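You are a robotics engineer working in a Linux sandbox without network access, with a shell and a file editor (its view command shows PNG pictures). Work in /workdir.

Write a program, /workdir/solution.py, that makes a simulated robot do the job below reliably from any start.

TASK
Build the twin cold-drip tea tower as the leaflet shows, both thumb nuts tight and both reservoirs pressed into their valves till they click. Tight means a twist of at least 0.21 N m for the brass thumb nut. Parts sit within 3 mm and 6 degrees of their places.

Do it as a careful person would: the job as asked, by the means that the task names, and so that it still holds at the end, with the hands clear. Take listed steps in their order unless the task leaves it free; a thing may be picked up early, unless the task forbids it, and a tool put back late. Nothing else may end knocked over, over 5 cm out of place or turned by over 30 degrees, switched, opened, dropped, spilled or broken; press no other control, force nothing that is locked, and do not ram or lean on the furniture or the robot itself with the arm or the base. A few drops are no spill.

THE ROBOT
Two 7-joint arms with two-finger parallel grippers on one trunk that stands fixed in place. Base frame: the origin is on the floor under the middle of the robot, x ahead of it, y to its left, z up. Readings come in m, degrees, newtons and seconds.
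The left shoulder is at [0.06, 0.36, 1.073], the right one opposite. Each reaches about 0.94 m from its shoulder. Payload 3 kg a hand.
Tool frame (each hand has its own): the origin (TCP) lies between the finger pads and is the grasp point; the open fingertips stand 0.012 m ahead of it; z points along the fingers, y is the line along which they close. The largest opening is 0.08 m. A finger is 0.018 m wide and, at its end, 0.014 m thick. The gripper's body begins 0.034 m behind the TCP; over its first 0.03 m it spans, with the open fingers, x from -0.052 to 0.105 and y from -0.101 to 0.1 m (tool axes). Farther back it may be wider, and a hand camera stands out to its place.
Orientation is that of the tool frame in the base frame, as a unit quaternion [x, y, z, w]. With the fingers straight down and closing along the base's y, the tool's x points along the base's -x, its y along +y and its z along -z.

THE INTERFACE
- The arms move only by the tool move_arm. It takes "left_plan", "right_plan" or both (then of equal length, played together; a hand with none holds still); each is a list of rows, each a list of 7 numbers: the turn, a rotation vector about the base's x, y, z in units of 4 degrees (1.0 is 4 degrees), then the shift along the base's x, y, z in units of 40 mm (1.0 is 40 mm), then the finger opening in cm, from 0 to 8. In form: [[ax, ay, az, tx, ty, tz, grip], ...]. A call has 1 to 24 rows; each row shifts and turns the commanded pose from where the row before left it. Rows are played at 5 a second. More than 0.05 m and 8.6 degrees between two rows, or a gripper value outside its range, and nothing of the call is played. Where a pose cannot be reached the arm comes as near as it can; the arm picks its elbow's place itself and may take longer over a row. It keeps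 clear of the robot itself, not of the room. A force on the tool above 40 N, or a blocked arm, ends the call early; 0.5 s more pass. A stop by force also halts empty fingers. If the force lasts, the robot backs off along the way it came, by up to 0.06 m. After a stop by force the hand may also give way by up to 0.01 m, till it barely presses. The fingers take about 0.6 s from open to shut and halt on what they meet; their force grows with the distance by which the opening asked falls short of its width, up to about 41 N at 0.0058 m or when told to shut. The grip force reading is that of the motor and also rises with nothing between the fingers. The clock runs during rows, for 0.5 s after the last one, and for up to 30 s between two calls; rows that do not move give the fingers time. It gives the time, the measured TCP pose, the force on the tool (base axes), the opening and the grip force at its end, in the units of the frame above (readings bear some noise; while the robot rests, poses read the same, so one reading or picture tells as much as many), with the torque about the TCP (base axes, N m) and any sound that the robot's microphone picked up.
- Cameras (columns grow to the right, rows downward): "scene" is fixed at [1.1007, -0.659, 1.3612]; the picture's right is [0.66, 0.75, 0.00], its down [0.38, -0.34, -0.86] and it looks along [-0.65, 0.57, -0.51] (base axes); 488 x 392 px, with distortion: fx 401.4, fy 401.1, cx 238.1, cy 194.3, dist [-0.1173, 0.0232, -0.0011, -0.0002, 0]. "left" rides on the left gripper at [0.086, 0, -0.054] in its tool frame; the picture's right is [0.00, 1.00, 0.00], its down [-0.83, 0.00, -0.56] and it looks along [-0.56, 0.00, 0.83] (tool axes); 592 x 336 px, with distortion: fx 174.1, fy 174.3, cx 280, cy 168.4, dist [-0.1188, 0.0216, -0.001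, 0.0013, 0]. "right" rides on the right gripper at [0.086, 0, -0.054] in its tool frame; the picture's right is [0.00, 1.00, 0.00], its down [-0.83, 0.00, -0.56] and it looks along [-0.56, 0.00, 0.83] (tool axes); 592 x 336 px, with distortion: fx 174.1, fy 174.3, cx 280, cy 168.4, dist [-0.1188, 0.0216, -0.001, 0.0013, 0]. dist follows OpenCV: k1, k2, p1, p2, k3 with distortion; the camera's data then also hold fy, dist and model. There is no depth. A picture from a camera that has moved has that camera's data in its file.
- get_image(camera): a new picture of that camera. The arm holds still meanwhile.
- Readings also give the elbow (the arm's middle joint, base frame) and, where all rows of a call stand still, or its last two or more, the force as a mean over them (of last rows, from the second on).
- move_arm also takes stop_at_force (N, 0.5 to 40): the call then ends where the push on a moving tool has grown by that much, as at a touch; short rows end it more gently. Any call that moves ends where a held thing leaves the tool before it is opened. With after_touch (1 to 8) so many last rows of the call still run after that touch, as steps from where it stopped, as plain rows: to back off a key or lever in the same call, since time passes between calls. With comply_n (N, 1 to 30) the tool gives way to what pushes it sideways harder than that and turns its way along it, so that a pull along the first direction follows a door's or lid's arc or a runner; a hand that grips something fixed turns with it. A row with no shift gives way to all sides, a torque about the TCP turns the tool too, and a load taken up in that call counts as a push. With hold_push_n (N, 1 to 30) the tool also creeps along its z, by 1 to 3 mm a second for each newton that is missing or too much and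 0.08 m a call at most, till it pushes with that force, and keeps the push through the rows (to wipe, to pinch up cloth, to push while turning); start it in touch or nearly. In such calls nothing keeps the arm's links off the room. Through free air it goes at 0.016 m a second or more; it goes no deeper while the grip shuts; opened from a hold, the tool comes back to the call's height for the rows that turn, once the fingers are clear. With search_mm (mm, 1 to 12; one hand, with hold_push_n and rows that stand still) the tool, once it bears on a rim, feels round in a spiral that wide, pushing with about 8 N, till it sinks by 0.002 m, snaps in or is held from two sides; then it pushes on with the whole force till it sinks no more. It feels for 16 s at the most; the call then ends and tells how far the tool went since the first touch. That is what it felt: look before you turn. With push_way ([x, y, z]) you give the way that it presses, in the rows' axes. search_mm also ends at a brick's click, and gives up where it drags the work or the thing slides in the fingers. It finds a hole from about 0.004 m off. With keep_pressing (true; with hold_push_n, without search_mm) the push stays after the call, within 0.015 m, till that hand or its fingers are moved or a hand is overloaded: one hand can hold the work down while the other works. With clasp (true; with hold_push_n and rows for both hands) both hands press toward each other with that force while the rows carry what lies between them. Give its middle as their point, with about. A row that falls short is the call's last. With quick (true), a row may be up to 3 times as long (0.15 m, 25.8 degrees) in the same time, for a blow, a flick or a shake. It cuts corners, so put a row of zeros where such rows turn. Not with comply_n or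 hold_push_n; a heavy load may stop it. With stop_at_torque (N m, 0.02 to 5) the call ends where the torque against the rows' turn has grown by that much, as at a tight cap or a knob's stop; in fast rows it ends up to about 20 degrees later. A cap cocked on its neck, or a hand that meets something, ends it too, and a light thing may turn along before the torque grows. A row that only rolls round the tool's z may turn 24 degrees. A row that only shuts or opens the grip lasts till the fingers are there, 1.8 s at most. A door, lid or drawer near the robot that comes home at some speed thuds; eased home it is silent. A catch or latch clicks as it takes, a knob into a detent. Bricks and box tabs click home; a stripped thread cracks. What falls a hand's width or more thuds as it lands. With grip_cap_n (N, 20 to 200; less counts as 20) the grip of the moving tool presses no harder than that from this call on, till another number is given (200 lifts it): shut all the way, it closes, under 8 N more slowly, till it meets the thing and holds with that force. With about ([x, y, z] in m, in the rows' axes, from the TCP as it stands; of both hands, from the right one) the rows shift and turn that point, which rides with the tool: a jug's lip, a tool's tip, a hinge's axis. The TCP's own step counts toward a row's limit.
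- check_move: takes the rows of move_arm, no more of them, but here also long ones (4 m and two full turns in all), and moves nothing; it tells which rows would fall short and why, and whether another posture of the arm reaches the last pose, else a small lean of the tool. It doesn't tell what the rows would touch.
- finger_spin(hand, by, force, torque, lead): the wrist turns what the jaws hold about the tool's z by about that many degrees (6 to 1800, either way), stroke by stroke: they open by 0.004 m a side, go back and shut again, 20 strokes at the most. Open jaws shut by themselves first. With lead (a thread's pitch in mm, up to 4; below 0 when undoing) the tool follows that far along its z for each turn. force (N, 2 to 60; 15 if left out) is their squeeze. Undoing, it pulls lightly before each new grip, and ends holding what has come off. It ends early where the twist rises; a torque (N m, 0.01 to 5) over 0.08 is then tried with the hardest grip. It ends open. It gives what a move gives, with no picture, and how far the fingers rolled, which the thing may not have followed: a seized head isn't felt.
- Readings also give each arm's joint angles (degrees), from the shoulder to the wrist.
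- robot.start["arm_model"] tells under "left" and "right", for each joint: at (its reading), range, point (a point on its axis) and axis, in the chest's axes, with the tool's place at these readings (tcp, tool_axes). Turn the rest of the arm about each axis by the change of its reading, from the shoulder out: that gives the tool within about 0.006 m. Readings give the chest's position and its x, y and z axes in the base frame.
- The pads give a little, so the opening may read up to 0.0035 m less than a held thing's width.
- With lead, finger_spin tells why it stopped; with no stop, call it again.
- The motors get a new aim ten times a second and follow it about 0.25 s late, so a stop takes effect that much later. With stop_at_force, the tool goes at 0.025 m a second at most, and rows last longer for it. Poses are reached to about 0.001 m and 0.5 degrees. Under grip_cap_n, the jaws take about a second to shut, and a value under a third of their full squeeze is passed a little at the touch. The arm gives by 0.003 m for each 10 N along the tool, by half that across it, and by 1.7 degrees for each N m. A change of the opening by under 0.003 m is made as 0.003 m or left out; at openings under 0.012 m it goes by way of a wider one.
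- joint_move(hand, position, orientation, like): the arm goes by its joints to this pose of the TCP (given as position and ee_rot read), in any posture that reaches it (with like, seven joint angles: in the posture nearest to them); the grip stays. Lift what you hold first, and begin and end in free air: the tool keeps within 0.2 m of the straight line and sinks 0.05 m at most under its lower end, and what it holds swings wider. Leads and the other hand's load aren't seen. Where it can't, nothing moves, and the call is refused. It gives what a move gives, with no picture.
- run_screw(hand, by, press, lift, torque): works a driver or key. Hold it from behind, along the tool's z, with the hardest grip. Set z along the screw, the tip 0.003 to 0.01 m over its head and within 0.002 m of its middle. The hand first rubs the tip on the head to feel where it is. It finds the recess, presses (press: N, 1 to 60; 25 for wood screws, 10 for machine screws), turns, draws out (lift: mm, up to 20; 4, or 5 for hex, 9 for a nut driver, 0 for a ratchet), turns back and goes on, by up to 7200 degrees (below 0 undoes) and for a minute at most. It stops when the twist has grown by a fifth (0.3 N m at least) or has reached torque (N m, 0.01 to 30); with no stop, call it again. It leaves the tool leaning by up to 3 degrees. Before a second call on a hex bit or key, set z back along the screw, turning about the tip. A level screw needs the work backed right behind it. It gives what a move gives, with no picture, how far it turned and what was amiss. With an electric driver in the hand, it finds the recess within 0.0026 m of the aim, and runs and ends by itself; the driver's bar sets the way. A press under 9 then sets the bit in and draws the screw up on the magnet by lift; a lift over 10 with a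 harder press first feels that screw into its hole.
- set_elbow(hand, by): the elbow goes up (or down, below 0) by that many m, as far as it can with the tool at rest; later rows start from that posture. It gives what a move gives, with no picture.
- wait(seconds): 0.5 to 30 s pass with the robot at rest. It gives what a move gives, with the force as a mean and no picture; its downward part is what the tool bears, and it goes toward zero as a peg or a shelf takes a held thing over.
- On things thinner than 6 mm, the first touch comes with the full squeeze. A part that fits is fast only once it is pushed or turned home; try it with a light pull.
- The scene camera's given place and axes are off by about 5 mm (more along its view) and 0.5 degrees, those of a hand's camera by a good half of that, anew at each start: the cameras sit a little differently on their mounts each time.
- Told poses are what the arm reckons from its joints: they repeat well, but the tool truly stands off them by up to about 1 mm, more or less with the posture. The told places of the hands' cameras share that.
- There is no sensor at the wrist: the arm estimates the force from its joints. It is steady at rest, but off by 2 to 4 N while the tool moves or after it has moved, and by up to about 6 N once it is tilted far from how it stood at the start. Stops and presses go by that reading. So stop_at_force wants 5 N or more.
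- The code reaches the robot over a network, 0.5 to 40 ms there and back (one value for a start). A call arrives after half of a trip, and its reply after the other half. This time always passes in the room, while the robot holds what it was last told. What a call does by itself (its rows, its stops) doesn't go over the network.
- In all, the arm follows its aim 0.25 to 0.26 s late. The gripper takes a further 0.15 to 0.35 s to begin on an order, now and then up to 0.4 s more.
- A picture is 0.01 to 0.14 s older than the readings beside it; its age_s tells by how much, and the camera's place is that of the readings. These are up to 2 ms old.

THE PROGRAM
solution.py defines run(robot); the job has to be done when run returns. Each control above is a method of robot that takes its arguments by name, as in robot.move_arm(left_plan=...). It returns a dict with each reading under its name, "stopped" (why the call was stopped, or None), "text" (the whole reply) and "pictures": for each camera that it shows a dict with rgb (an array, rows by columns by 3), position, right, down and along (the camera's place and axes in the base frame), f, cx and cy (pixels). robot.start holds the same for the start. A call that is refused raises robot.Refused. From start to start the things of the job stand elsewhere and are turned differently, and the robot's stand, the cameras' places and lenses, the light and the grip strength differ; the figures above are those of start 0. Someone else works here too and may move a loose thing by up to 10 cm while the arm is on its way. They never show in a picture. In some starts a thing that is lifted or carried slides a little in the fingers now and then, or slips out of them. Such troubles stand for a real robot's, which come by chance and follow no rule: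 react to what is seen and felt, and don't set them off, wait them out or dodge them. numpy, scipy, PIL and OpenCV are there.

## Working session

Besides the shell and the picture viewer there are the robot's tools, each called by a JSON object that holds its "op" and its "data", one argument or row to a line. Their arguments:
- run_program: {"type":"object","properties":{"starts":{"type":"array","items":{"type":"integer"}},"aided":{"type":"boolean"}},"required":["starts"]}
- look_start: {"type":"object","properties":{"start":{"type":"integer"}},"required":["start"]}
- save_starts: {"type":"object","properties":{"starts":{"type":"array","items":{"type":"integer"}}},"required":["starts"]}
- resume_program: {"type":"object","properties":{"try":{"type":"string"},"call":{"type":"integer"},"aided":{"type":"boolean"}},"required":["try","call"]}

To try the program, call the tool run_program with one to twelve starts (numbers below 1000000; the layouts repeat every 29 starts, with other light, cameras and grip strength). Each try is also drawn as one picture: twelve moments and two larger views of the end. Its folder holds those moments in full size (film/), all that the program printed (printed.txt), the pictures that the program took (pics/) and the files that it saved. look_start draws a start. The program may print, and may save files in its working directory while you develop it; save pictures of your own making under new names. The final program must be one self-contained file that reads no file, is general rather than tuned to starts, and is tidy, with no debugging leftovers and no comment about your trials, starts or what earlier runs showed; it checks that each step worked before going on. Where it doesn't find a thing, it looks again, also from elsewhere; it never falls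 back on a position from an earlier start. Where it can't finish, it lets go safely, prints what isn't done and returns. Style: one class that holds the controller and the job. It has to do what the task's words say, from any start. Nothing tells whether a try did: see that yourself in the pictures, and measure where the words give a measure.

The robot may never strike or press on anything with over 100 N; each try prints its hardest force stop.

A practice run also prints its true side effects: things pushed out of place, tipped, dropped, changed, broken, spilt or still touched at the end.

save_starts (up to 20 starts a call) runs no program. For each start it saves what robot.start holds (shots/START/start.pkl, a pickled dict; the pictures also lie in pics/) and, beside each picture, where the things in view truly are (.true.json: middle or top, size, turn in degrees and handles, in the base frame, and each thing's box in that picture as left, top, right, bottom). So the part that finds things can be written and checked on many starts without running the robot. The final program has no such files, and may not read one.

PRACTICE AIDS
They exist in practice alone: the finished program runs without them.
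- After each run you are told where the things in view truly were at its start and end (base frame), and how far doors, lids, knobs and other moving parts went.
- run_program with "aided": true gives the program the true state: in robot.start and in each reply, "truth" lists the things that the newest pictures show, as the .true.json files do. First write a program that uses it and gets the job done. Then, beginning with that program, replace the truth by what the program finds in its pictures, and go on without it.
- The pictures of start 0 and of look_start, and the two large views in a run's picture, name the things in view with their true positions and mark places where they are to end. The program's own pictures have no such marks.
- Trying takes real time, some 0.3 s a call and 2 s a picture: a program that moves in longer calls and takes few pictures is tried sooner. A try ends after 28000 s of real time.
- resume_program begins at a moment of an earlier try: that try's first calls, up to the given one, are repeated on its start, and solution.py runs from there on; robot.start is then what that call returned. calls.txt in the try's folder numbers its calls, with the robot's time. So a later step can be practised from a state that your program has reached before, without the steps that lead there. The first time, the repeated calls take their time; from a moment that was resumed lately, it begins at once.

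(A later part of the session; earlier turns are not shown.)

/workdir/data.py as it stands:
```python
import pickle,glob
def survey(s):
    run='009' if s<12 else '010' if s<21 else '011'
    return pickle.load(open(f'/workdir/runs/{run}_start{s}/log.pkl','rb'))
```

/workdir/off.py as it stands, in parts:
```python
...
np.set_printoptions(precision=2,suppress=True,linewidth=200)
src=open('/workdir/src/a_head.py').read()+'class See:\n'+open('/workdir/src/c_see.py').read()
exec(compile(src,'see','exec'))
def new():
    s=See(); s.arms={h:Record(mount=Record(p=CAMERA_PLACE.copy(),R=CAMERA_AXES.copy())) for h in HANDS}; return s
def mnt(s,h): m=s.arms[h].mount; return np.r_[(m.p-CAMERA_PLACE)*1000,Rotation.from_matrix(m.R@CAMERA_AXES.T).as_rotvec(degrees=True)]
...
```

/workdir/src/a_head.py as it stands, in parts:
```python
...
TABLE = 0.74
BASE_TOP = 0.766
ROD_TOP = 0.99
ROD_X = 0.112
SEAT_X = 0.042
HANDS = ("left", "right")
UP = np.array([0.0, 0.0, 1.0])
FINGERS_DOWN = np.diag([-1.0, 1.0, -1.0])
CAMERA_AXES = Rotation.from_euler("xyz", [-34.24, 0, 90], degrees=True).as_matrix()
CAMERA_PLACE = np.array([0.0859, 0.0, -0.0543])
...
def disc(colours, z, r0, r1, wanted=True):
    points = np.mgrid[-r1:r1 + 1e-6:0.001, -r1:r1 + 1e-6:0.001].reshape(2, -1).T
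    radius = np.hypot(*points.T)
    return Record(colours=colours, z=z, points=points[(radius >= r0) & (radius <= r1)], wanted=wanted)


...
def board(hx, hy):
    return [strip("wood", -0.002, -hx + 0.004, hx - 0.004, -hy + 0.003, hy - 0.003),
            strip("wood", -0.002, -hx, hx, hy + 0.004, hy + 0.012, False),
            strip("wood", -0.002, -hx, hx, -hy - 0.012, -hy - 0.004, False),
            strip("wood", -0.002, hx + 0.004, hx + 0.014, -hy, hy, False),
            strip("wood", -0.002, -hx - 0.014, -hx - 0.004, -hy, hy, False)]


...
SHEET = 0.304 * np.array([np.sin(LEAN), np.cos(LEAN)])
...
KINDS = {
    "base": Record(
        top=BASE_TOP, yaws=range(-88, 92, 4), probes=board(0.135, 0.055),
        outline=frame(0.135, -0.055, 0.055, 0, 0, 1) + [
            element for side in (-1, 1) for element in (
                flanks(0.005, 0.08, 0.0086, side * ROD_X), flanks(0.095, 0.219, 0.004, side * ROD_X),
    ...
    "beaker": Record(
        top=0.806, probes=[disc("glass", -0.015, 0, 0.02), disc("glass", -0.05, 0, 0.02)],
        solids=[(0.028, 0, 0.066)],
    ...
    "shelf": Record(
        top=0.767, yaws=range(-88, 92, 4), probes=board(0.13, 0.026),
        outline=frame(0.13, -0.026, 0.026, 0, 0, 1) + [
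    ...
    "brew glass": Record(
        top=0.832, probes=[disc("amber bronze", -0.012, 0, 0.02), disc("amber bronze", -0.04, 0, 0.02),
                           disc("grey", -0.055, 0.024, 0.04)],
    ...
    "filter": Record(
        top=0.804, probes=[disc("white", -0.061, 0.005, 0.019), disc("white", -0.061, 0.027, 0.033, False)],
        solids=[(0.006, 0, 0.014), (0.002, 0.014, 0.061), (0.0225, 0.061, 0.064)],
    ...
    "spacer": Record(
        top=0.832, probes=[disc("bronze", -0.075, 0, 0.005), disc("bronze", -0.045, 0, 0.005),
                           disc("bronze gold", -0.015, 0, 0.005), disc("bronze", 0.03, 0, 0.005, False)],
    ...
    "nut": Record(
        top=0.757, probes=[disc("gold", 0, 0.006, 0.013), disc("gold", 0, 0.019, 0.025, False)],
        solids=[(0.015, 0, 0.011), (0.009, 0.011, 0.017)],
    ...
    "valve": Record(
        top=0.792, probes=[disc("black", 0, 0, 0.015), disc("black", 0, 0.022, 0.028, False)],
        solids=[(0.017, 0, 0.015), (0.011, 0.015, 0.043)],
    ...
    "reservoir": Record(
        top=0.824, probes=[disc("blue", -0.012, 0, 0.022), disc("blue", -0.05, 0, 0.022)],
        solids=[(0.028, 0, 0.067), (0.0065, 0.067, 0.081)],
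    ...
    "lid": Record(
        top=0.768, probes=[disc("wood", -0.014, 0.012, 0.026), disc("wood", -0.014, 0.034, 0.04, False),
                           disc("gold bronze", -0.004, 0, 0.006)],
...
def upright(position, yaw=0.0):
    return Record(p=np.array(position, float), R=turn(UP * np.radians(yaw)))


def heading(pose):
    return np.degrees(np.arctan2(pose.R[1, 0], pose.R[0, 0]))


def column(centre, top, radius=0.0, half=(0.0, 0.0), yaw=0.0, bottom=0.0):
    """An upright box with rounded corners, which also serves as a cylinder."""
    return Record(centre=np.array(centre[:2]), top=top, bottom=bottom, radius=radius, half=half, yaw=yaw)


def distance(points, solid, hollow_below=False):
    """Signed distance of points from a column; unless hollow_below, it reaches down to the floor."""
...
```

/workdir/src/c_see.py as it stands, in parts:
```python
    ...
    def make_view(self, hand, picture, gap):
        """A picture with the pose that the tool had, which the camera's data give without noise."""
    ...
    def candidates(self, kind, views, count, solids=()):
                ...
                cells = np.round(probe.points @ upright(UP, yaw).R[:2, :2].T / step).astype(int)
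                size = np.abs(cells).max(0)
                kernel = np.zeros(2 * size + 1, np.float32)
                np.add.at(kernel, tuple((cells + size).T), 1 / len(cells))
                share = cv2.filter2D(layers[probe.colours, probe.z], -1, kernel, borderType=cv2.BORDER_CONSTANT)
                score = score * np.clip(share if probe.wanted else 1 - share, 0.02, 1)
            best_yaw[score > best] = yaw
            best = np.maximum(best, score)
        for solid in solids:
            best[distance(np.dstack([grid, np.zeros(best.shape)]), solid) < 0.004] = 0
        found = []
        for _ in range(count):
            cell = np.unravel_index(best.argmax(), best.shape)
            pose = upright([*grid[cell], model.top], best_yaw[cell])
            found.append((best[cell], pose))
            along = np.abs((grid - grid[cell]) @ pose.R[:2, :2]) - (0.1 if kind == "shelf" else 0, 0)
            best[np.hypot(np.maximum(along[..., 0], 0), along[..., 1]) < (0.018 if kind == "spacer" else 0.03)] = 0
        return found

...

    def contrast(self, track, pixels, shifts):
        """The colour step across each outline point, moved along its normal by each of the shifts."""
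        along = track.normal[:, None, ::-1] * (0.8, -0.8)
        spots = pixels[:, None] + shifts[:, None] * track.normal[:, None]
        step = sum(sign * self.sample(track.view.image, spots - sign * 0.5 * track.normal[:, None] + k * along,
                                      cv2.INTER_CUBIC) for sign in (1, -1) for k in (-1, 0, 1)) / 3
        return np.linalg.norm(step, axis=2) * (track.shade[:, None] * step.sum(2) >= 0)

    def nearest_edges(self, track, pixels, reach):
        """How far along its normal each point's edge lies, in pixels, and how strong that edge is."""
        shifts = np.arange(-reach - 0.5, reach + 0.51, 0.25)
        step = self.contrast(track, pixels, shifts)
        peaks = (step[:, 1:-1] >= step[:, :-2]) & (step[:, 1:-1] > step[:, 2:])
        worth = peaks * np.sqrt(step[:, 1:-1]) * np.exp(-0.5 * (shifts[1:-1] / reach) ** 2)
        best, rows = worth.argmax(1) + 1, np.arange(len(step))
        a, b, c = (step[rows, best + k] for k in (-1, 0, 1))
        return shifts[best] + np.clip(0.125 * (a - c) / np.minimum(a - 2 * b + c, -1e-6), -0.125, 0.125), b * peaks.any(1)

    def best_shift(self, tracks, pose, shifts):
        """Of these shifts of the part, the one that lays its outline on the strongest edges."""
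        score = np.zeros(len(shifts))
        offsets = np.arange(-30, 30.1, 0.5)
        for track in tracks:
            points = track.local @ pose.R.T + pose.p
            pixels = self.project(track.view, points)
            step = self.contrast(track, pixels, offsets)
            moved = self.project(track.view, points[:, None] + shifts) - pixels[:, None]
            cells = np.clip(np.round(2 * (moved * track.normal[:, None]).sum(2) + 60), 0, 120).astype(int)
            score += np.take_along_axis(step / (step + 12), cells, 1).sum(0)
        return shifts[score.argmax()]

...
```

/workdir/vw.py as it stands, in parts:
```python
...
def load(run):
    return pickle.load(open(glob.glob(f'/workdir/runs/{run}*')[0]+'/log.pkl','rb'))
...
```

```bash
cd /workdir; python - <<'E'
p='src/a_head.py';s=open(p).read()
s=s.replace('probes=[disc("glass", -0.015, 0, 0.02), disc("glass", -0.05, 0, 0.02)]','probes=[disc("glass", -0.045, 0, 0.02), disc("glass", -0.064, 0, 0.024)]')
# grasp data
for name,extra in (('top=0.806,','top=0.806, width=0.056, depth=0.01,'),('top=0.767,','top=0.767, width=0.052, depth=0.003,'),
  ('top=0.832, probes=[disc("amber','top=0.832, width=0.054, depth=0.01, probes=[disc("amber'),('top=0.804,','top=0.804, width=0.012, depth=0.001,'),
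  ('top=0.832, probes=[disc("bronze','top=0.832, width=0.0174, depth=0.001, probes=[disc("bronze'),('top=0.757,','top=0.757, width=0.03, depth=0.004,'),
  ('top=0.792,','top=0.792, width=0.034, depth=0.004,'),('top=0.824,','top=0.824, width=0.056, depth=0.012,'),('top=0.768,','top=0.768, width=0.015, depth=0.003,')):
    assert name in s; s=s.replace(name,extra)
s=s.replace('probes=board(0.13, 0.026),','probes=board(0.13, 0.026), solids=[(0.0, 0, 0.015)],')
i=s.index('def column(')
s=s[:i]+'''def attitude(angles):
    """The tool's axes for a yaw, a tilt about the closing line and a roll, all from fingers down."""
    return Rotation.from_euler("ZYX", angles, degrees=True).as_matrix() @ FINGERS_DOWN


def angles_of(axes, near_yaw):
    yaw, tilt, roll = Rotation.from_matrix(axes @ FINGERS_DOWN).as_euler("ZYX", degrees=True)
    return np.array([near_yaw + (yaw - near_yaw + 180) % 360 - 180, tilt, roll])


def shifts(x, y, z, step):
    """A grid of shifts that reaches this far to either side along each axis."""
    return np.stack(np.meshgrid(*[np.arange(-round(r / step), round(r / step) + 1) * step for r in (x, y, z)]),
                    -1).reshape(-1, 3)


def column(centre, top, radius=0.0, half=(0.0, 0.0), yaw=0.0, bottom=0.0, slope=0.0):
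    """An upright box with rounded corners, which also serves as a cylinder; its top may rise along its y."""
    return [centre[0], centre[1], np.cos(np.radians(yaw)), np.sin(np.radians(yaw)), *half, radius, top, bottom, slope]


def distances(points, columns, hollow_below=False):
    """Signed distance of each point from each column; unless hollow_below, they reach down to the floor."""
    cx, cy, c, s, hx, hy, radius, top, bottom, slope = np.array(columns, np.float32).T
    x, y, z = np.moveaxis(points.astype(np.float32), -1, 0)[..., None]
    across = c * (y - cy) - s * (x - cx)
    u, v = np.abs(c * (x - cx) + s * (y - cy)) - hx, np.abs(across) - hy
    side = np.hypot(np.maximum(u, 0), np.maximum(v, 0)) + np.minimum(np.maximum(u, v), 0) - radius
    high = (z - top - slope * across) / np.hypot(1, slope)
    if hollow_below:
        high = np.maximum(high, bottom - z)
    return np.hypot(np.maximum(side, 0), np.maximum(high, 0)) + np.minimum(np.maximum(side, high), 0)


def beads(xs, ys, zs, radius):
    """Spheres (x, y, z, radius) on a grid."""
    return np.stack(np.meshgrid(xs, ys, zs, [radius]), -1).reshape(-1, 4)


# Seats on the tower in the leaflet's order: the part, its places along the tower, the height of its top
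# when home, how far above that it meets its hole or rod, and what it is lined up with.
STEPS = [
    ("beaker", (-SEAT_X, SEAT_X), 0.8295, 0.003, "base"),
    ("shelf", (0.0,), 0.866, 0.139, "rods"),
    ("brew glass", (-SEAT_X, SEAT_X), 0.921, 0.027, "shelf"),
    ("filter", (-SEAT_X, SEAT_X), 0.933, 0.052, "brew glass"),
    ("spacer", (-ROD_X, ROD_X), 0.958, 0.124, "rod"),
    ("shelf", (0.0,), 0.973, 0.032, "rods"),
    ("nut", (-ROD_X, ROD_X), 0.99, 0.017, "rod"),
    ("valve", (-SEAT_X, SEAT_X), 0.988, 0.028, "shelf"),
    ("reservoir", (-SEAT_X, SEAT_X), 1.055, 0.014, "valve"),
    ("lid", (-SEAT_X, SEAT_X), 1.075, 0.008, "reservoir"),
]


class Setback(Exception):
    """A step did not work; the message says what was seen or felt."""


'''
open(p,'w').write(s)
p='src/c_see.py';s=open(p).read()
s=s.replace('''        for solid in solids:
            best[distance(np.dstack([grid, np.zeros(best.shape)]), solid) < 0.004] = 0
''','''        if solids:
            best[distances(np.dstack([grid, np.zeros(best.shape)]), solids).min(2) < 0.004] = 0
''')
s=s.replace('''        for solid in solids:
            seen &= distance(rays, solid, True).min(1) > 0.001
''','''        if solids and seen.any():
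            seen[seen] = distances(rays[seen], solids, True).min((1, 2)) > 0
''')
s=s.replace("def best_shift(self, tracks, pose, shifts):","def best_shift(self, tracks, pose, search):").replace("score = np.zeros(len(shifts))","score = np.zeros(len(search))").replace("points[:, None] + shifts) - pixels","points[:, None] + search) - pixels").replace("return shifts[score.argmax()]","return search[score.argmax()]")
s=s.replace("def contrast(self, track, pixels, shifts):","def contrast(self, track, pixels, offsets):").replace("by each of the shifts","by each of the offsets").replace("shifts[:, None] * track","offsets[:, None] * track")
a=s.index("    def nearest_edges");b=s.index("    def best_shift")
s=s[:a]+s[a:b].replace("shifts","offsets")+s[b:]
open(p,'w').write(s)
E
cd src; cat > b_move.py <<'E'
class TeaTower:
    def __init__(self, robot):
        self.robot = robot
        self.reading = robot.start
        self.arms = {hand: self.make_arm(hand, side) for hand, side in zip(HANDS, (1, -1))}
        self.tower = None
        self.leaflet = None
        self.loose = []
        self.holders = []
        self.seats = [Record(kind=kind, step=step, x=x, top=top, entry=entry, guide=guide, filled=False)
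                      for step, (kind, places, top, entry, guide) in enumerate(STEPS) for x in places]

    def make_arm(self, hand, side):
        arm = Record(hand=hand, side=side, held=None, parked=False, offsets=[], level=0.0,
                     shoulder=self.reading["chest position"] + np.array(self.reading["arm_model"][hand]["point"][1]),
                     p=np.array(self.reading[hand + "_position"]), opening=0.08,
                     angles=angles_of(Rotation.from_quat(self.reading[hand + "_ee_rot"]).as_matrix(), 0),
                     mount=Record(p=CAMERA_PLACE.copy(), R=CAMERA_AXES.copy()))
        along, across = np.linspace(-0.022, 0.022, 5), np.linspace(-0.093, 0.093, 18)
        levels, around = np.linspace(-0.1, -0.055, 5), np.arange(20) * np.pi / 10
        arm.body = np.vstack([
            beads(along, across, [-0.044], 0.01), beads(along[[0, -1]], across, levels, 0.01),
            beads(along, across[[0, -1]], levels, 0.01),
            beads([-0.048, -0.04], np.linspace(-0.012, 0.012, 5), np.linspace(-0.076, -0.044, 5), 0.005),
            [[0.092, 0, -0.064, 0.021]], np.linspace([0.03, 0, -0.1, 0.008], [0.08, 0, -0.07, 0.008], 6),
            [[0.035 * np.cos(a), 0.035 * np.sin(a), z, 0.011] for a in around for z in (-0.116, -0.135, -0.155)],
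            [[-(u + v) * 0.707, side * (u - v) * 0.707, -0.127, 0.021]
             for u in (0.045, 0.06, 0.076) for v in (-0.013, 0.013)]])
        return arm

    # ------------------------------------------------------------------ moving

    def rows(self, arm, position=None, angles=None, step=0.045):
        """The rows of a straight move from where the arm was last sent."""
        position = arm.p if position is None else np.array(position, float)
        angles = arm.angles if angles is None else np.array(angles, float)
        count = int(max(1, np.ceil(np.linalg.norm(position - arm.p) / step),
                        np.ceil(np.linalg.norm(angles - arm.angles) / 8)))
        axes = attitude(np.linspace(arm.angles, angles, count + 1))
        turns = Rotation.from_matrix(axes[1:] @ axes[:-1].transpose(0, 2, 1)).as_rotvec(degrees=True)
        shift = (position - arm.p) / count
        arm.p, arm.angles = position, angles
        return [[*map(float, np.r_[vector / 4, shift / 0.04]), 100 * arm.opening] for vector in turns]

    def play(self, plans, rest=0, **options):
        """Plays each hand's rows, then rest rows that stand still. Returns why it was stopped, or None."""
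        length = max(map(len, plans.values())) + rest
        for first in range(0, length, 24):
            chunk = {hand + "_plan": (rows + [[0.0] * 6 + [100 * self.arms[hand].opening]] * length)[
                first:min(first + 24, length)] for hand, rows in plans.items()}
            self.reading = self.robot.move_arm(**chunk, **options)
            if self.reading["stopped"]:
                for hand in plans:
                    self.resync(self.arms[hand])
                return self.reading["stopped"]
        return None

    def told_position(self, arm):
        return np.array(self.reading[arm.hand + "_position"]) - (np.mean(arm.offsets, 0) if arm.offsets else 0)

    def resync(self, arm):
        """Takes over the measured pose where it differs from the expected one by more than its noise."""
        position = self.told_position(arm)
        angles = angles_of(Rotation.from_quat(self.reading[arm.hand + "_ee_rot"]).as_matrix(), arm.angles[0])
        arm.p = position if np.linalg.norm((position - arm.p)[:2]) > 0.003 else np.r_[arm.p[:2], position[2]]
        if np.abs(angles - arm.angles).max() > 2:
            arm.angles = angles

    def go(self, arm, position=None, angles=None, step=0.045, rest=0):
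        """A straight move through free air."""
        stopped = self.play({arm.hand: self.rows(arm, position, angles, step)}, rest)
        if stopped:
            raise Setback(f"the {arm.hand} arm was stopped: {stopped}")

    def set_fingers(self, arm, opening):
        arm.opening = float(np.clip(opening, 0, 0.08))
        self.play({arm.hand: []}, 3)
        return self.reading[arm.hand + "_grip_width"]

    def look(self, arm):
        """A picture from the resting arm; it also tells exactly where the tool stands."""
        picture = self.robot.get_image(camera=arm.hand)["pictures"][arm.hand]
        view = self.make_view(arm.hand, picture, self.reading[arm.hand + "_grip_width"])
        arm.offsets.append(self.reading[arm.hand + "_position"] - view.p)
        arm.p, arm.angles = view.p.copy(), angles_of(view.R, arm.angles[0])
        return view

    def travel_height(self, arm, angles):
        """The height of the tool at which it and its load pass over everything."""
        axes = attitude(angles)
        spheres = self.hand_spheres(arm, 0.08)
        hang = (spheres[:, 3] - spheres[:, :3] @ axes[2]).max()
        if arm.held:
            hang = max(hang, KINDS[arm.held.kind].solids[-1][2] - arm.held.grip.p @ axes[2])
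        return max([ROD_TOP + 0.01] + [seat.top for seat in self.seats if seat.filled]) + 0.025 + hang

    def within_reach(self, arm, position, angles):
        """This position, drawn toward the shoulder as far as the arm needs."""
        position, axes = np.array(position, float), attitude(angles)
        while self.wrist(arm, position, axes).stretch > 0.708:
            position[:2] += 0.005 * (arm.shoulder - position)[:2]
        return position

    def vertical_rows(self, arm, place, top, angles, step=0.045):
        """Rows up or down the vertical through place, bent inward where it leaves the arm's reach."""
        heights = np.linspace(arm.p[2], top, int(abs(top - arm.p[2]) / step) + 2)[1:]
        return [row for z in heights for row in self.rows(arm, self.within_reach(arm, [*place[:2], z], angles), angles)]

    def travel(self, arm, position, angles, rest=3):
        """Goes to a pose from above, by way of a height that clears everything."""
        other = self.arms[HANDS[arm.hand == "left"]]
        if not other.parked:
            self.park(other)
        arm.parked = False
        height = max(self.travel_height(arm, arm.angles), self.travel_height(arm, angles))
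        self.rise(arm, height)
        start, above = (arm.p, arm.angles), np.r_[position[:2], max(height, position[2])]
        count = int(max(np.linalg.norm(above - arm.p) / 0.04, np.linalg.norm(angles - arm.angles) / 7.8)) + 1
        rows = []
        for place, turned in zip(np.linspace(start[0], above, count + 1)[1:],
                                 np.linspace(start[1], angles, count + 1)[1:]):
            rows += self.rows(arm, self.within_reach(arm, place, turned), turned)
        descent = above[2] - position[2] > 0.001
        self.check(arm, self.play({arm.hand: rows}, 0 if descent else rest))
        if descent:
            self.raise_elbow(arm)
            self.check(arm, self.play({arm.hand: self.vertical_rows(arm, position, position[2], angles, 0.035)}, rest))

    @staticmethod
    def check(arm, stopped):
        if stopped:
            raise Setback(f"the {arm.hand} arm was stopped: {stopped}")

    def rise(self, arm, height):
        if arm.p[2] < height - 0.003:
            self.check(arm, self.play({arm.hand: self.vertical_rows(arm, arm.p, height, arm.angles, 0.04)}))

    def raise_elbow(self, arm):
        """Brings an elbow that has wandered sideways back to the top, where the planner expects it."""
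        expected = self.wrist(arm, arm.p, attitude(arm.angles)).elbow
        if np.linalg.norm(self.reading[arm.hand + "_elbow"] - expected) > 0.06:
            self.reading = self.robot.set_elbow(hand=arm.hand, by=0.1)

    def park(self, arm):
        self.rise(arm, self.travel_height(arm, arm.angles))
        self.go(arm, PARKED[arm.hand], (0, 0, 0))
        arm.parked = True

    # ------------------------------------------------------------------ keeping clear

    @staticmethod
    def wrist(arm, position, axes):
        """Where the wrist and the elbow stand for a tool pose, with the elbow up."""
        down = axes[:, 2]
        forearm = position - 0.207 * down - arm.shoulder
        for _ in range(4):
            out = forearm - down * (forearm @ down)
            out /= np.linalg.norm(out)
            centre = position - 0.207 * down - 0.088 * out
            stretch = np.linalg.norm(centre - arm.shoulder)
            line = (centre - arm.shoulder) / stretch
            lift = (UP - line * line[2]) / np.hypot(*line[:2])
            bend = np.arccos(min(1.0, (stretch ** 2 + 0.3928 ** 2 - 0.3266 ** 2) / (2 * stretch * 0.3928)))
            forearm = line * np.cos(bend + 0.2116) - lift * np.sin(bend + 0.2116)
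        return Record(centre=centre, out=out, left=np.cross(out, down), forearm=forearm, stretch=stretch,
                      elbow=centre - 0.3928 * (line * np.cos(bend) - lift * np.sin(bend)))

    @staticmethod
    def hand_spheres(arm, opening):
        fingers = [beads([-0.005, 0.005], side * (opening / 2 + np.array(ys)), zs, 0.005) for side in (-1, 1)
                   for ys, zs in (((0.005, 0.011), (0.007, -0.002)), ((0.016,), (-0.011,)), ((0.022,), (-0.02, -0.03)))]
        return np.vstack([arm.body] + fingers)

    def solids_of(self, kind, pose):
        half = (0.13, 0.026) if kind == "shelf" else (0.0, 0.0)
        return [column(pose.p, pose.p[2] - top, radius, half, heading(pose), pose.p[2] - bottom)
                for radius, top, bottom in KINDS[kind].solids]

    def seat_pose(self, seat):
        place = self.tower.p + self.tower.R[:, 0] * seat.x
        return upright([*place[:2], seat.top], heading(self.tower))

    def tower_solids(self, without=()):
        """The tower as built so far, but for the parts in these seats."""
        solids = [column(self.tower.p, BASE_TOP - 0.001, 0, (0.135, 0.055), heading(self.tower))]
        for side in (-1, 1):
            rod = self.tower.p + self.tower.R[:, 0] * side * ROD_X
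            solids += [column(rod, ROD_TOP, 0.004), column(rod, 0.851, 0.0086)]
        return solids + [solid for seat in self.seats if seat.filled and all(seat is not other for other in without)
                         for solid in self.solids_of(seat.kind, self.seat_pose(seat))]

    def loose_solids(self, without=None):
        return [solid for part in self.loose if part is not without for solid in self.solids_of(part.kind, part.pose)]

    def obstacles(self, without=None):
        foot, behind, yaw = self.leaflet.p, self.leaflet.R[:, 1], heading(self.leaflet)
        sheet = column(foot, TABLE, 0, (0.22, SHEET[0]), yaw, slope=SHEET[1] / SHEET[0])
        wall = column(foot + behind * 0.72, 2.0, 0, (1.0, 0.5), yaw)
        return [sheet, wall] + self.tower_solids() + self.loose_solids(without) + self.holders

    def strain(self, arm, position, angles, opening, obstacles, own):
        """A cost for the tool standing here, and the least clearance; own is the part between the fingers."""
        axes = attitude(angles)
        wrist = self.wrist(arm, position, axes)
        bearing = np.degrees(np.arctan2(*(position - arm.shoulder)[1::-1]))
        spin = np.degrees(np.arctan2(axes[:, 1] @ wrist.out, axes[:, 1] @ wrist.left))
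        spin = arm.side * (angles[0] - bearing + (bearing - spin - angles[0] + 180) % 360 - 180)
        crossing = PARKED[HANDS[arm.hand == "left"]] - position
        if (wrist.stretch > 0.707 or wrist.forearm @ axes[:, 2] > 0.92 or not -190 <= spin <= 98
                or np.hypot(*crossing[:2]) < 0.3 or -arm.side * crossing[1] < 0.16):
            return np.inf, -np.inf
        hand = self.hand_spheres(arm, opening)
        links = np.array([(0, 0, -0.012, 0.058), (0, 0, 0.04, 0.058), (0, 0, 0.082, 0.06), (0.045, 0, 0, 0.057),
                          (0, 0.05, 0.085, 0.055), (0, 0.1, 0.075, 0.052), (0, 0.15, 0.05, 0.055)]
                         + [(0, back, 0, 0.063) for back in np.arange(0.08, 0.4, 0.04)])
        centres = np.vstack([hand[:, :3] @ axes.T + position,
                             wrist.centre + links[:, :3] @ [wrist.out, -wrist.forearm, wrist.left]])
        radii = np.r_[hand[:, 3], links[:, 3]][:, None]
        body = len(arm.body)
        gaps = np.r_[(distances(centres, obstacles) - radii).min(0),
                     (distances(centres[:body], own + [column(position, TABLE, 1.0)]) - radii[:body]).min(0)]
        cost = (np.maximum(0.02 - gaps, 0) ** 2 / 0.02 + 5 * np.maximum(0.001 - gaps, 0)).sum()
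        return cost + 0.3 * max(0, wrist.stretch - 0.685) + 3e-5 * max(0, abs(spin + 46) - 100), gaps.min()

    @staticmethod
    def tool_pose(kind, pose, grasp, yaw, aside=0.0):
        """Where the tool stands to hold the part in this pose with this grasp."""
        angles = np.array([yaw, grasp.tilt, grasp.roll], float)
        tilt = np.radians(abs(grasp.tilt))
        depth = KINDS[kind].depth - 0.009 * (np.cos(tilt) + np.sin(tilt) - 1)
        pad = pose.p + upright(UP, yaw).R @ [grasp.along, aside, -depth]
        return pad - 0.003 * attitude(angles)[:, 2], angles

    def best_yaw(self, arm, kind, pose, grasp, opening, obstacles, aside=0.0):
        """The least strained way to stand at a part with this grasp, as (cost, clearance, yaw)."""
        yaws = heading(pose) + (np.arange(-360, 361, 180) if kind == "shelf" else np.arange(-270, 271, 10))
        bearing = np.degrees(np.arctan2(*(pose.p - arm.shoulder)[1::-1]))
        best = (np.inf, -np.inf, 0.0)
        for yaw in yaws[np.abs(arm.side * (yaws - bearing) + 46) < 155]:
            cost, gap = self.strain(arm, *self.tool_pose(kind, pose, grasp, yaw, aside), opening, obstacles,
                                    self.solids_of(kind, pose))
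            best = min(best, (cost + 1e-5 * abs(yaw - bearing), gap, yaw))
        return best

    @staticmethod
    def grasps(kind):
        """The ways to hold a part, the plainest first."""
        tilts = {"shelf": range(-30, 31, 10), "nut": (0,)}.get(kind, range(-40, 49, 8))
        alongs = np.arange(-0.095, 0.1, 0.01) if kind == "shelf" else (0.0,)
        dodges = [(0.0, 0)] + [(-side * 0.011, side * roll) for side in (-1, 1) for roll in (0, 4, 8) if kind == "shelf"]
        found = [Record(tilt=tilt, along=along, aside=aside, roll=roll,
                        cost=3e-4 * abs(tilt) + 0.08 * abs(along) + 0.2 * abs(aside) + 8e-4 * abs(roll))
                 for tilt in tilts for along in alongs for aside, roll in dodges]
        return sorted(found, key=lambda grasp: grasp.cost)

    def plan(self, parts, goals):
        """Chooses which of the parts goes to which goal pose, with which arm and grasp."""
        kind, best = parts[0].kind, Record(cost=np.inf)
        wide = 0.08 if kind == "shelf" else min(0.08, KINDS[kind].width + 0.022)
        for part in parts:
            obstacles = self.obstacles(part)
            for arm in self.arms.values():
                for grasp in self.grasps(kind):
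                    if grasp.cost >= best.cost:
                        break
                    take = self.best_yaw(arm, kind, part.pose, grasp, wide, obstacles, grasp.aside)
                    cost = grasp.cost + take[0] + 0.002 * arm.parked
                    for number, goal in enumerate(goals):
                        if cost >= best.cost:
                            break
                        put = self.best_yaw(arm, kind, goal, grasp, KINDS[kind].width + 0.01, obstacles)
                        if cost + put[0] < best.cost:
                            best = Record(cost=cost + put[0], part=part, goal=number, arm=arm, grasp=grasp, wide=wide,
                                          take_yaw=take[2], put_yaw=put[2], gaps=(take[1], put[1]))
        return best

E
cd ..; python - <<'E'
p='src/a_head.py';s=open(p).read()
s=s.replace('UP = np.array','PARKED = {"left": np.array([0.47, 0.37, 1.18]), "right": np.array([0.47, -0.43, 1.18])}\nUP = np.array',1)
open(p,'w').write(s)
s=open('off.py').read()
s=s.replace("+'class See:\\n'+open('/workdir/src/c_see.py').read()","+''.join(open(f).read() for f in sorted(glob.glob('/workdir/src/[b-y]_*.py')))")
s=s.replace("s=See(); s.arms={h:Record(mount=Record(p=CAMERA_PLACE.copy(),R=CAMERA_AXES.copy())) for h in HANDS}; return s","return TeaTower(Record(start=pickle.load(open('/workdir/shots/0/start.pkl','rb'))))")
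open('off.py','w').write(s)
E
cat > t_plan.py <<'E'
from off import *
def setup(st):
    D=pickle.load(open(f'v/det{st}.pkl','rb'));s=new()
    s.tower=D['base'][0];s.leaflet=D['leaflet'][0]
    s.loose=[Record(kind=k,pose=upright([*p.p[:2],KINDS[k].top if p.p[2]>0.761 or k!='shelf' else 0.755],heading(p))) for k in D if k not in('base','leaflet') for p in D[k]]
    for b in D['brew glass']:
        v=min(D['valve'],key=lambda v:abs(np.linalg.norm((v.p-b.p)[:2])-.09));d=v.p-b.p
        s.holders.append(column((v.p+b.p)/2,0.777,0,(.0725,.025),np.degrees(np.arctan2(d[1],d[0]))))
    s.holders+=[column(r.p,0.757,.031) for r in D['reservoir']]
    return s
if __name__=='__main__':
  for st in map(int,sys.argv[1:]):
    s=setup(st);t0=time.time();line=''
    for step in range(10):
        while True:
            seats=[x for x in s.seats if x.step==step and not x.filled]
            if not seats: break
            k=seats[0].kind;parts=[p for p in s.loose if p.kind==k]
            P=s.plan(parts,[s.seat_pose(x) for x in seats])
            if P.cost==np.inf: line+=' %s:NONE%s'%(k,parts[0].pose.p[:2]);seats[0].filled=True;s.loose=[p for p in s.loose if p is not parts[0]];continue
            g=P.grasp
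            if min(P.gaps)<0.006 and not(k in('spacer','valve','filter','nut','lid') and min(P.gaps)>0.0015) or abs(g.tilt)>16 or k=='shelf':
                line+=' %s:%s,t%d%s,g%.0f/%.0f'%(k[:4],P.arm.hand[0],g.tilt,',a%.0f,s%.0f,r%d'%(g.along*1e3,g.aside*1e3,g.roll) if k=='shelf' else '',*np.array(P.gaps)*1000)
            seats[P.goal].filled=True;s.loose=[p for p in s.loose if p is not P.part]
            for a in s.arms.values(): a.parked=a is not P.arm
    print(st,line,'T%.0f'%(time.time()-t0),flush=True)
E
export OMP_NUM_THREADS=1; python t_det.py 8 22 & python t_det.py 18; wait; python t_plan.py 0 7 & python t_plan.py 10 16; wait
```

```text
8  beak 8/0 q54/23 shel 47/1 q99/22 brew 3/0 q62/24 filt 46/3 q80/25 spac 27/0 q89/42 nut 47/3 q87/36 valv 40/4 q84/27 rese 15/1 q51/24 lid 40/0 q72/25
18  beak 32/0 q69/23 shel 51/0 q98/14 brew 3/0 q56/25 filt 64/0 q86/23 spac 32/1 q83/38 nut 56/3 q88/36 valv 33/1 q88/20 rese 24/1 q62/23 lid 37/0 q77/23
22  beak 2/0 q31/26 BAD4 shel 54/0 q97/18 brew 1/0 q46/29 filt 58/3 q83/27 spac 32/0 q85/33 nut 54/3 q80/36 valv 43/1 q83/20 rese 16/3 q44/31 lid 32/0 q77/29
10  beak:r,t-8,g20/3 shel:l,t0,a25,s0,r0,g4/20 filt:l,t24,g17/3 filter:NONE[ 0.9  -0.04] spac:l,t-32,g30/10 shel:l,t0,a5,s-11,r8,g13/30 nut:r,t0,g-14/4 nut:r,t0,g-20/4 rese:l,t48,g11/11 rese:r,t-32,g-1/15 T16
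0  beak:r,t24,g19/19 beak:r,t-8,g25/3 shel:l,t10,a15,s0,r0,g2/16 filt:l,t-40,g23/3 shel:l,t0,a25,s11,r0,g20/34 nut:NONE[ 0.56 -0.19] nut:NONE[ 0.47 -0.21] rese:r,t-24,g17/17 T17
16  beak:r,t24,g19/19 beaker:NONE[ 0.9  -0.09] shel:l,t0,a35,s0,r0,g3/17 spac:l,t-40,g4/10 spacer:NONE[ 0.88 -0.  ] shel:l,t0,a5,s0,r0,g20/30 nut:r,t0,g-15/4 rese:r,t-32,g15/15 T14
7  beak:r,t24,g19/19 beak:r,t-8,g5/3 shel:l,t0,a25,s-11,r4,g17/18 shel:r,t-30,a-95,s0,r0,g-21/13 nut:r,t0,g-1/4 nut:NONE[ 0.57 -0.19] rese:r,t-24,g17/17 T15
```

```bash
cd /workdir; python - <<'E'
p='src/b_move.py';s=open(p).read()
s=s.replace('''        forearm = position - 0.207 * down - arm.shoulder
        for _ in range(4):
            out = forearm - down * (forearm @ down)
            out /= np.linalg.norm(out)
''','''        forearm = outward = (position - 0.207 * down - arm.shoulder) * (1, 1, 0)
        for _ in range(3):
            out = forearm + 0.8 * outward / np.linalg.norm(outward)
            out = out - down * (out @ down)
            out /= np.linalg.norm(out)
''')
s=s.replace("if (wrist.stretch > 0.707 or wrist.forearm @ axes[:, 2] > 0.92 or not -190 <= spin <= 98","skew = abs(wrist.forearm @ wrist.left)\n        if (wrist.stretch > 0.714 or wrist.forearm @ wrist.out < -0.3 or skew > 0.35 or not -190 <= spin <= 98")
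s=s.replace("return cost + 0.3 * max(0, wrist.stretch - 0.685) + 3e-5 * max(0, abs(spin + 46) - 100), gaps.min()","cost += 15 * max(0, wrist.stretch - 0.68) ** 2 + 0.02 * skew + 3e-5 * max(0, abs(spin + 46) - 100)\n        return cost, gaps.min()")
s=s.replace("stretch > 0.708:","stretch > 0.7145:")
s=s.replace('''    def grasps(kind):
        """The ways to hold a part, the plainest first."""
        tilts = {"shelf": range(-30, 31, 10), "nut": (0,)}.get(kind, range(-40, 49, 8))''','''    def grasps(kind, final):
        """The ways to hold a part, the plainest first. A nut goes onto its rod only from straight above."""
        tilts = range(-30, 31, 10) if kind == "shelf" else (0,) if kind == "nut" and final else range(-40, 49, 8)''')
s=s.replace("def plan(self, parts, goals):","def plan(self, parts, goals, final=True):").replace("self.grasps(kind):","self.grasps(kind, final):")
s=s.replace("Record(cost=np.inf)\n","Record(cost=np.inf, gaps=(-np.inf, -np.inf))\n")
s+='''    def free_spots(self, part):
        """Places among the laid-out parts where this one can be set down and taken again with ease."""
        grid = np.mgrid[0.3:0.8:0.02, -0.26:0.36:0.02, TABLE:TABLE + 1].T.reshape(-1, 3)
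        inside = [cv2.pointPolygonTest(self.work_area, (x, y), True) >= 0 for x, y, _ in grid]
        ends = np.linspace(-0.11, 0.11, 5) if part.kind == "shelf" else [0.0]
        room = np.min([distances(grid + [x, 0, 0.001], self.obstacles(part)).min(1) for x in ends], 0)
        spots = []
        for cell in np.argsort(-room):
            if inside[cell] and room[cell] > 0.04 and all(np.hypot(*(grid[cell] - s.p)[:2]) > 0.07 for s in spots):
                spots.append(upright([*grid[cell, :2], TABLE + KINDS[part.kind].solids[-1][2]]))
        return spots[:8]

    def plan_detour(self, parts, goals):
        """A plan that moves one of the parts to a free spot from where it can go to a goal, or None."""
        best = None
        for part in parts:
            home = part.pose
            for spot in self.free_spots(part):
                part.pose = spot
                onward = self.plan([part], goals)
                part.pose = home
                if min(onward.gaps) > 0.001 and onward.gaps[0] > 0.002:
                    first = self.plan([part], [spot], False)
                    if best is None or first.cost < best.cost:
                        best, first.spot = first, spot
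                    if first.gaps[1] > 0.002:
                        break
        return best

'''
open(p,'w').write(s)
s=open('t_plan.py').read()
s=s.replace("    return s\n","    s.work_area=cv2.convexHull(np.float32([p.pose.p[:2] for p in s.loose]))\n    return s\n")
s=s.replace("            if P.cost==np.inf","""            if min(P.gaps)<0.0015 and k not in('valve','brew glass','reservoir'):
                Q=s.plan_detour(parts,[s.seat_pose(x) for x in seats])
                if Q and min(Q.gaps)>min(P.gaps)+0.001:
                    line+=' [%s:%s,t%d,a%.0f,g%.0f/%.0f was %.0f]'%(k[:4],Q.arm.hand[0],Q.grasp.tilt,Q.grasp.along*1e3,*np.array(Q.gaps)*1000,min(P.gaps)*1000);Q.part.pose=Q.spot;continue
            if P.cost==np.inf""").replace("abs(g.tilt)>16","abs(g.tilt)>24").replace("min(P.gaps)<0.006","min(P.gaps)<0.004")
open('t_plan.py','w').write(s)
E
export OMP_NUM_THREADS=1; timeout 560 python t_plan.py $(seq 0 2 28) > v/o1.txt 2>&1 & timeout 560 python t_plan.py $(seq 1 2 28) > v/o2.txt 2>&1; wait; cat v/o1.txt v/o2.txt | sort -n
```

```text
0  beak:r,t-8,g25/3 shel:l,t0,a25,s0,r0,g4/20 filt:l,t-32,g16/3 shel:l,t0,a5,s11,r0,g17/30 [nut:r,t-16,a0,g16/22 was -14] T24
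1  shel:l,t0,a35,s0,r0,g4/17 shel:l,t0,a-5,s-11,r8,g12/27 [nut:r,t-24,a0,g18/19 was -6] [nut:r,t-24,a0,g4/19 was -6] T31
2  beak:r,t-8,g21/3 shel:l,t0,a25,s0,r0,g-2/20 shel:l,t0,a5,s0,r0,g16/30 [nut:r,t-16,a0,g20/16 was -29] [nut:r,t-24,a0,g19/19 was -29] T45
3  beak:l,t-32,g13/10 shel:l,t0,a25,s0,r0,g4/20 spac:l,t-32,g14/10 spac:l,t48,g20/10 shel:l,t0,a-5,s-11,r8,g11/27 [nut:r,t-16,a0,g19/31 was -11] [nut:r,t-32,a0,g-32/3 was -inf] rese:r,t-32,g15/15 T25
4  beak:r,t-8,g23/3 shel:l,t0,a45,s-11,r0,g9/10 shel:l,t0,a5,s-11,r8,g16/30 [nut:r,t-16,a0,g19/16 was -7] [nut:r,t48,a0,g5/7 was -39] T44
5  shel:l,t0,a35,s11,r0,g11/17 spac:l,t-32,g28/10 shel:l,t0,a-5,s0,r0,g18/27 [nut:r,t-16,a0,g23/22 was -18] [nut:r,t24,a0,g17/17 was -40] rese:r,t-32,g15/15 T27
6  beak:r,t-8,g14/3 [shel:l,t0,a95,g4/6 was 1] shel:l,t0,a35,s11,r-4,g16/20 shel:l,t0,a-25,s0,r0,g12/26 [nut:r,t-24,a0,g8/19 was -37] T45
7  beak:r,t-8,g5/3 shel:l,t0,a25,s-11,r0,g11/20 shel:r,t-20,a-95,s11,r0,g-24/14 [nut:r,t-8,a0,g22/21 was -1] T29
9  shel:l,t0,a35,s11,r0,g9/17 shel:l,t0,a-5,s0,r0,g19/27 [nut:r,t-24,a0,g19/16 was -27] T22
11  beak:r,t-8,g20/3 shel:l,t10,a15,s0,r0,g-4/16 shel:l,t0,a-5,s0,r0,g20/27 [nut:r,t-16,a0,g13/19 was -15] [nut:l,t-16,a0,g14/18 was -inf] T33
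13  shel:l,t0,a25,s11,r0,g13/20 shel:l,t0,a-5,s-11,r0,g17/27 [nut:r,t-8,a0,g9/19 was -19] [nut:r,t-24,a0,g19/16 was -26] T41
15  shel:l,t0,a25,s0,r0,g14/20 shel:l,t0,a-95,s-11,r4,g33/17 T21
17  beak:l,t24,g3/16 shel:l,t0,a35,s0,r0,g4/17 shel:l,t0,a-5,s0,r0,g18/27 [nut:r,t16,a0,g15/12 was -34] T25
19  beak:r,t-8,g25/3 shel:l,t0,a25,s0,r0,g4/20 shel:l,t0,a5,s11,r0,g22/30 [nut:r,t-24,a0,g19/19 was -17] T32
21  beak:r,t-8,g10/3 [shel:l,t10,a95,g6/5 was 0] shel:l,t0,a25,s-11,r4,g15/18 shel:l,t0,a-15,s11,r0,g6/26 [nut:r,t-24,a0,g18/19 was -16] T45
23  shel:l,t0,a25,s0,r0,g4/20 shel:l,t0,a15,s11,r0,g18/34 [nut:r,t-24,a0,g19/19 was -26] T25
25  shel:l,t0,a45,s0,r0,g2/10 shel:l,t0,a75,s-11,r0,g13/20 [nut:r,t-8,a0,g12/15 was 0] nut:r,t0,g-23/4 T29
27  beak:l,t-32,g-2/10 [shel:l,t10,a95,g9/1 was -0] shel:l,t-10,a35,s-11,r4,g11/20 shel:l,t0,a5,s0,r0,g12/30 [nut:r,t-24,a0,g19/19 was -32] T41
```

```bash
cd /workdir; python - <<'E'
p='src/b_move.py';s=open(p).read()
s=s.replace("5 * np.maximum(0.001 - gaps, 0)","8 * np.maximum(0.004 - gaps, 0)")
open(p,'w').write(s)
s=open('t_plan.py').read()
s=s.replace("if min(P.gaps)<0.0015 and k not in","if min(P.gaps)<0.0025 and not any(hasattr(p,'moved') for p in parts) and k not in").replace("Q.part.pose=Q.spot;","Q.part.pose=Q.spot;Q.part.moved=1;")
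s=s.replace("            g=P.grasp\n","            g=P.grasp\n            if min(P.gaps)<0.0025: line+=why(s,P,s.seat_pose(seats[P.goal]))\n")
s=s.replace("if __name__","""def why(s,P,goal):
    k=P.part.kind;i=int(np.argmin(P.gaps));ob=s.obstacles(P.part)
    pos,ang=s.tool_pose(k,[P.part.pose,goal][i],P.grasp,[P.take_yaw,P.put_yaw][i],[P.grasp.aside,0][i])
    import off;rec=[];d0=off.distances
    def d(*a):
        r=d0(*a);rec.append((a,r));return r
    off.distances=d;s.strain(P.arm,pos,ang,[P.wide,KINDS[k].width+.01][i],ob,[]);off.distances=d0
    (pts,cols),r=rec[0];rad=np.r_[s.hand_spheres(P.arm,.05)[:,3],[.058]*15];r=r-rad[:,None];a,b=np.unravel_index(r.argmin(),r.shape)
    return ' <%s yaw%.0f pt%d/%d%s ob%d%s>'%((P.part.pose.p[:2]*1000).round(),ang[0],a,len(pts),((pts[a]-pos)@attitude(ang)*1000).round(),b,(np.array(cols[b])[[0,1,6,7]]*1000).round())
if __name__""")
open('t_plan.py','w').write(s)
E
export OMP_NUM_THREADS=1; timeout 570 python t_plan.py $(seq 8 2 28) 2 > v/o1.txt 2>&1 & timeout 560 python t_plan.py 3 7 11 25 27 17 > v/o2.txt 2>&1; wait; cat v/o1.txt v/o2.txt | sort -n | sed 's/beak:r,t-8,g[0-9]*\/3//; s/\[nut:.,t-\?[0-9]*,a0,g[12][0-9]\/[123][0-9] was -[0-9]*\]/N/g'
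```

```text
2  <[547. 249.] yaw1 pt85/486[-22.  93. -44.] ob0[459. 311.   0. 740.]> shel:l,t0,a25,s0,r0,g-2/20 shel:l,t0,a5,s0,r0,g16/30 N N valv:r,t32,g3/3 T42
3  beak:l,t-32,g13/10 shel:l,t0,a25,s0,r0,g4/20 spac:l,t-32,g14/10 spac:l,t48,g20/10 shel:l,t0,a-5,s-11,r8,g11/27 N [nut:r,t-32,a0,g-32/3 was -inf] valv:r,t32,g3/3 rese:r,t-32,g15/15 T31
7  shel:l,t0,a25,s-11,r0,g11/20 <[854.  96.] yaw67 pt478/486[  89.  114. -263.] ob21[636. -59.   9. 958.]> shel:r,t-20,a-95,s11,r0,g-24/14 N T25
8  shel:l,t0,a25,s0,r0,g4/20 filt:l,t-40,g12/3 shel:l,t0,a-25,s0,r0,g20/26 N T36
10  shel:l,t0,a25,s0,r0,g4/20 filt:l,t32,g20/3 <[901. -43.] yaw190 pt473/486[-116.  -33. -207.] ob9[592.  10.   0. 866.]> filt:r,t48,g-24/3 spac:l,t-32,g31/10 shel:l,t0,a5,s-11,r8,g13/30 N [nut:l,t40,a0,g-9/15 was -14] valv:l,t32,g5/3 rese:r,t-32,g6/15 T68
11  <[647. 250.] yaw-4 pt85/486[-22.  93. -44.] ob0[613. 308.   0. 740.]> shel:l,t10,a25,s0,r0,g-3/8 shel:l,t0,a-5,s0,r0,g20/27 N [nut:l,t-16,a0,g14/18 was -inf] valv:r,t32,g3/3 T31
12  shel:l,t0,a45,s-11,r0,g9/10 shel:l,t0,a-65,s-11,r0,g15/25 [nut:l,t40,a0,g-17/17 was -inf] valv:r,t32,g3/3 T29
14  shel:l,t0,a25,s0,r0,g4/20 shel:l,t0,a5,s11,r0,g17/30 [nut:r,t24,a0,g6/26 was -27] [nut:r,t-24,a0,g-14/14 was -30] valv:r,t32,g3/3 T39
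16  <[904. -90.] yaw180 pt361/486[-48.  12. -68.] ob32[ 813. -120.   28.  824.]> beak:r,t48,g-14/4 shel:l,t10,a15,s0,r0,g4/16 spac:l,t-40,g15/10 spac:l,t-40,g15/10 shel:l,t0,a5,s0,r0,g20/30 N valv:l,t-32,g4/3 T19
17  beak:l,t24,g3/16 shel:l,t0,a35,s0,r0,g4/17 shel:l,t0,a-5,s0,r0,g18/27 N valv:r,t32,g3/3 T31
18  beak:l,t-32,g14/12 [shel:l,t0,a95,g4/22 was -7] shel:l,t-10,a55,s11,r-8,g4/9 spac:l,t-32,g8/10 shel:l,t0,a-45,s0,r0,g10/30 N rese:r,t-32,g15/15 T38
20  shel:l,t0,a45,s-11,r0,g8/10 shel:l,t0,a5,s-11,r8,g14/30 [nut:r,t-8,a0,g9/32 was -4] valv:r,t32,g4/3 T24
22  shel:l,t0,a25,s0,r0,g4/20 filt:l,t-40,g20/3 shel:l,t0,a5,s0,r0,g14/30 [nut:r,t16,a0,g19/19 was 2] valv:r,t32,g3/3 T23
24  shel:l,t0,a25,s-11,r0,g9/20 shel:l,t0,a-35,s-11,r0,g14/27 N valv:r,t32,g3/3 T25
25  [shel:l,t0,a-75,g13/32 was 2] shel:l,t0,a25,s0,r0,g15/20 shel:l,t0,a75,s-11,r0,g13/20 [nut:r,t-8,a0,g12/15 was 0] <[ 660. -146.] yaw70 pt473/486[  -7.  120. -207.] ob22[494. -34.   0. 973.]> nut:r,t0,g-23/4 valv:l,t32,g4/3 T33
26  <[674. 296.] yaw-2 pt89/486[ 22.  93. -44.] ob0[597. 353.   0. 740.]> shel:l,t0,a35,s0,r0,g-5/17 shel:l,t0,a-5,s11,r0,g17/27 N T26
27  <[838. -57.] yaw-20 pt189/486[ 22.   5. -55.] ob20[779. -32.   9. 832.]> beak:l,t-32,g-2/10 [shel:l,t20,a95,g9/5 was -0] shel:l,t-10,a35,s-11,r4,g11/20 shel:l,t0,a5,s0,r0,g12/30 N T61
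28  shel:l,t0,a45,s-11,r0,g14/10 <[861. -61.] yaw70 pt88/486[ 11.  93. -44.] ob18[759. -44.   9. 832.]> filt:r,t-32,g2/3 shel:l,t0,a25,s0,r0,g13/34 valv:r,t32,g3/3 T21
```

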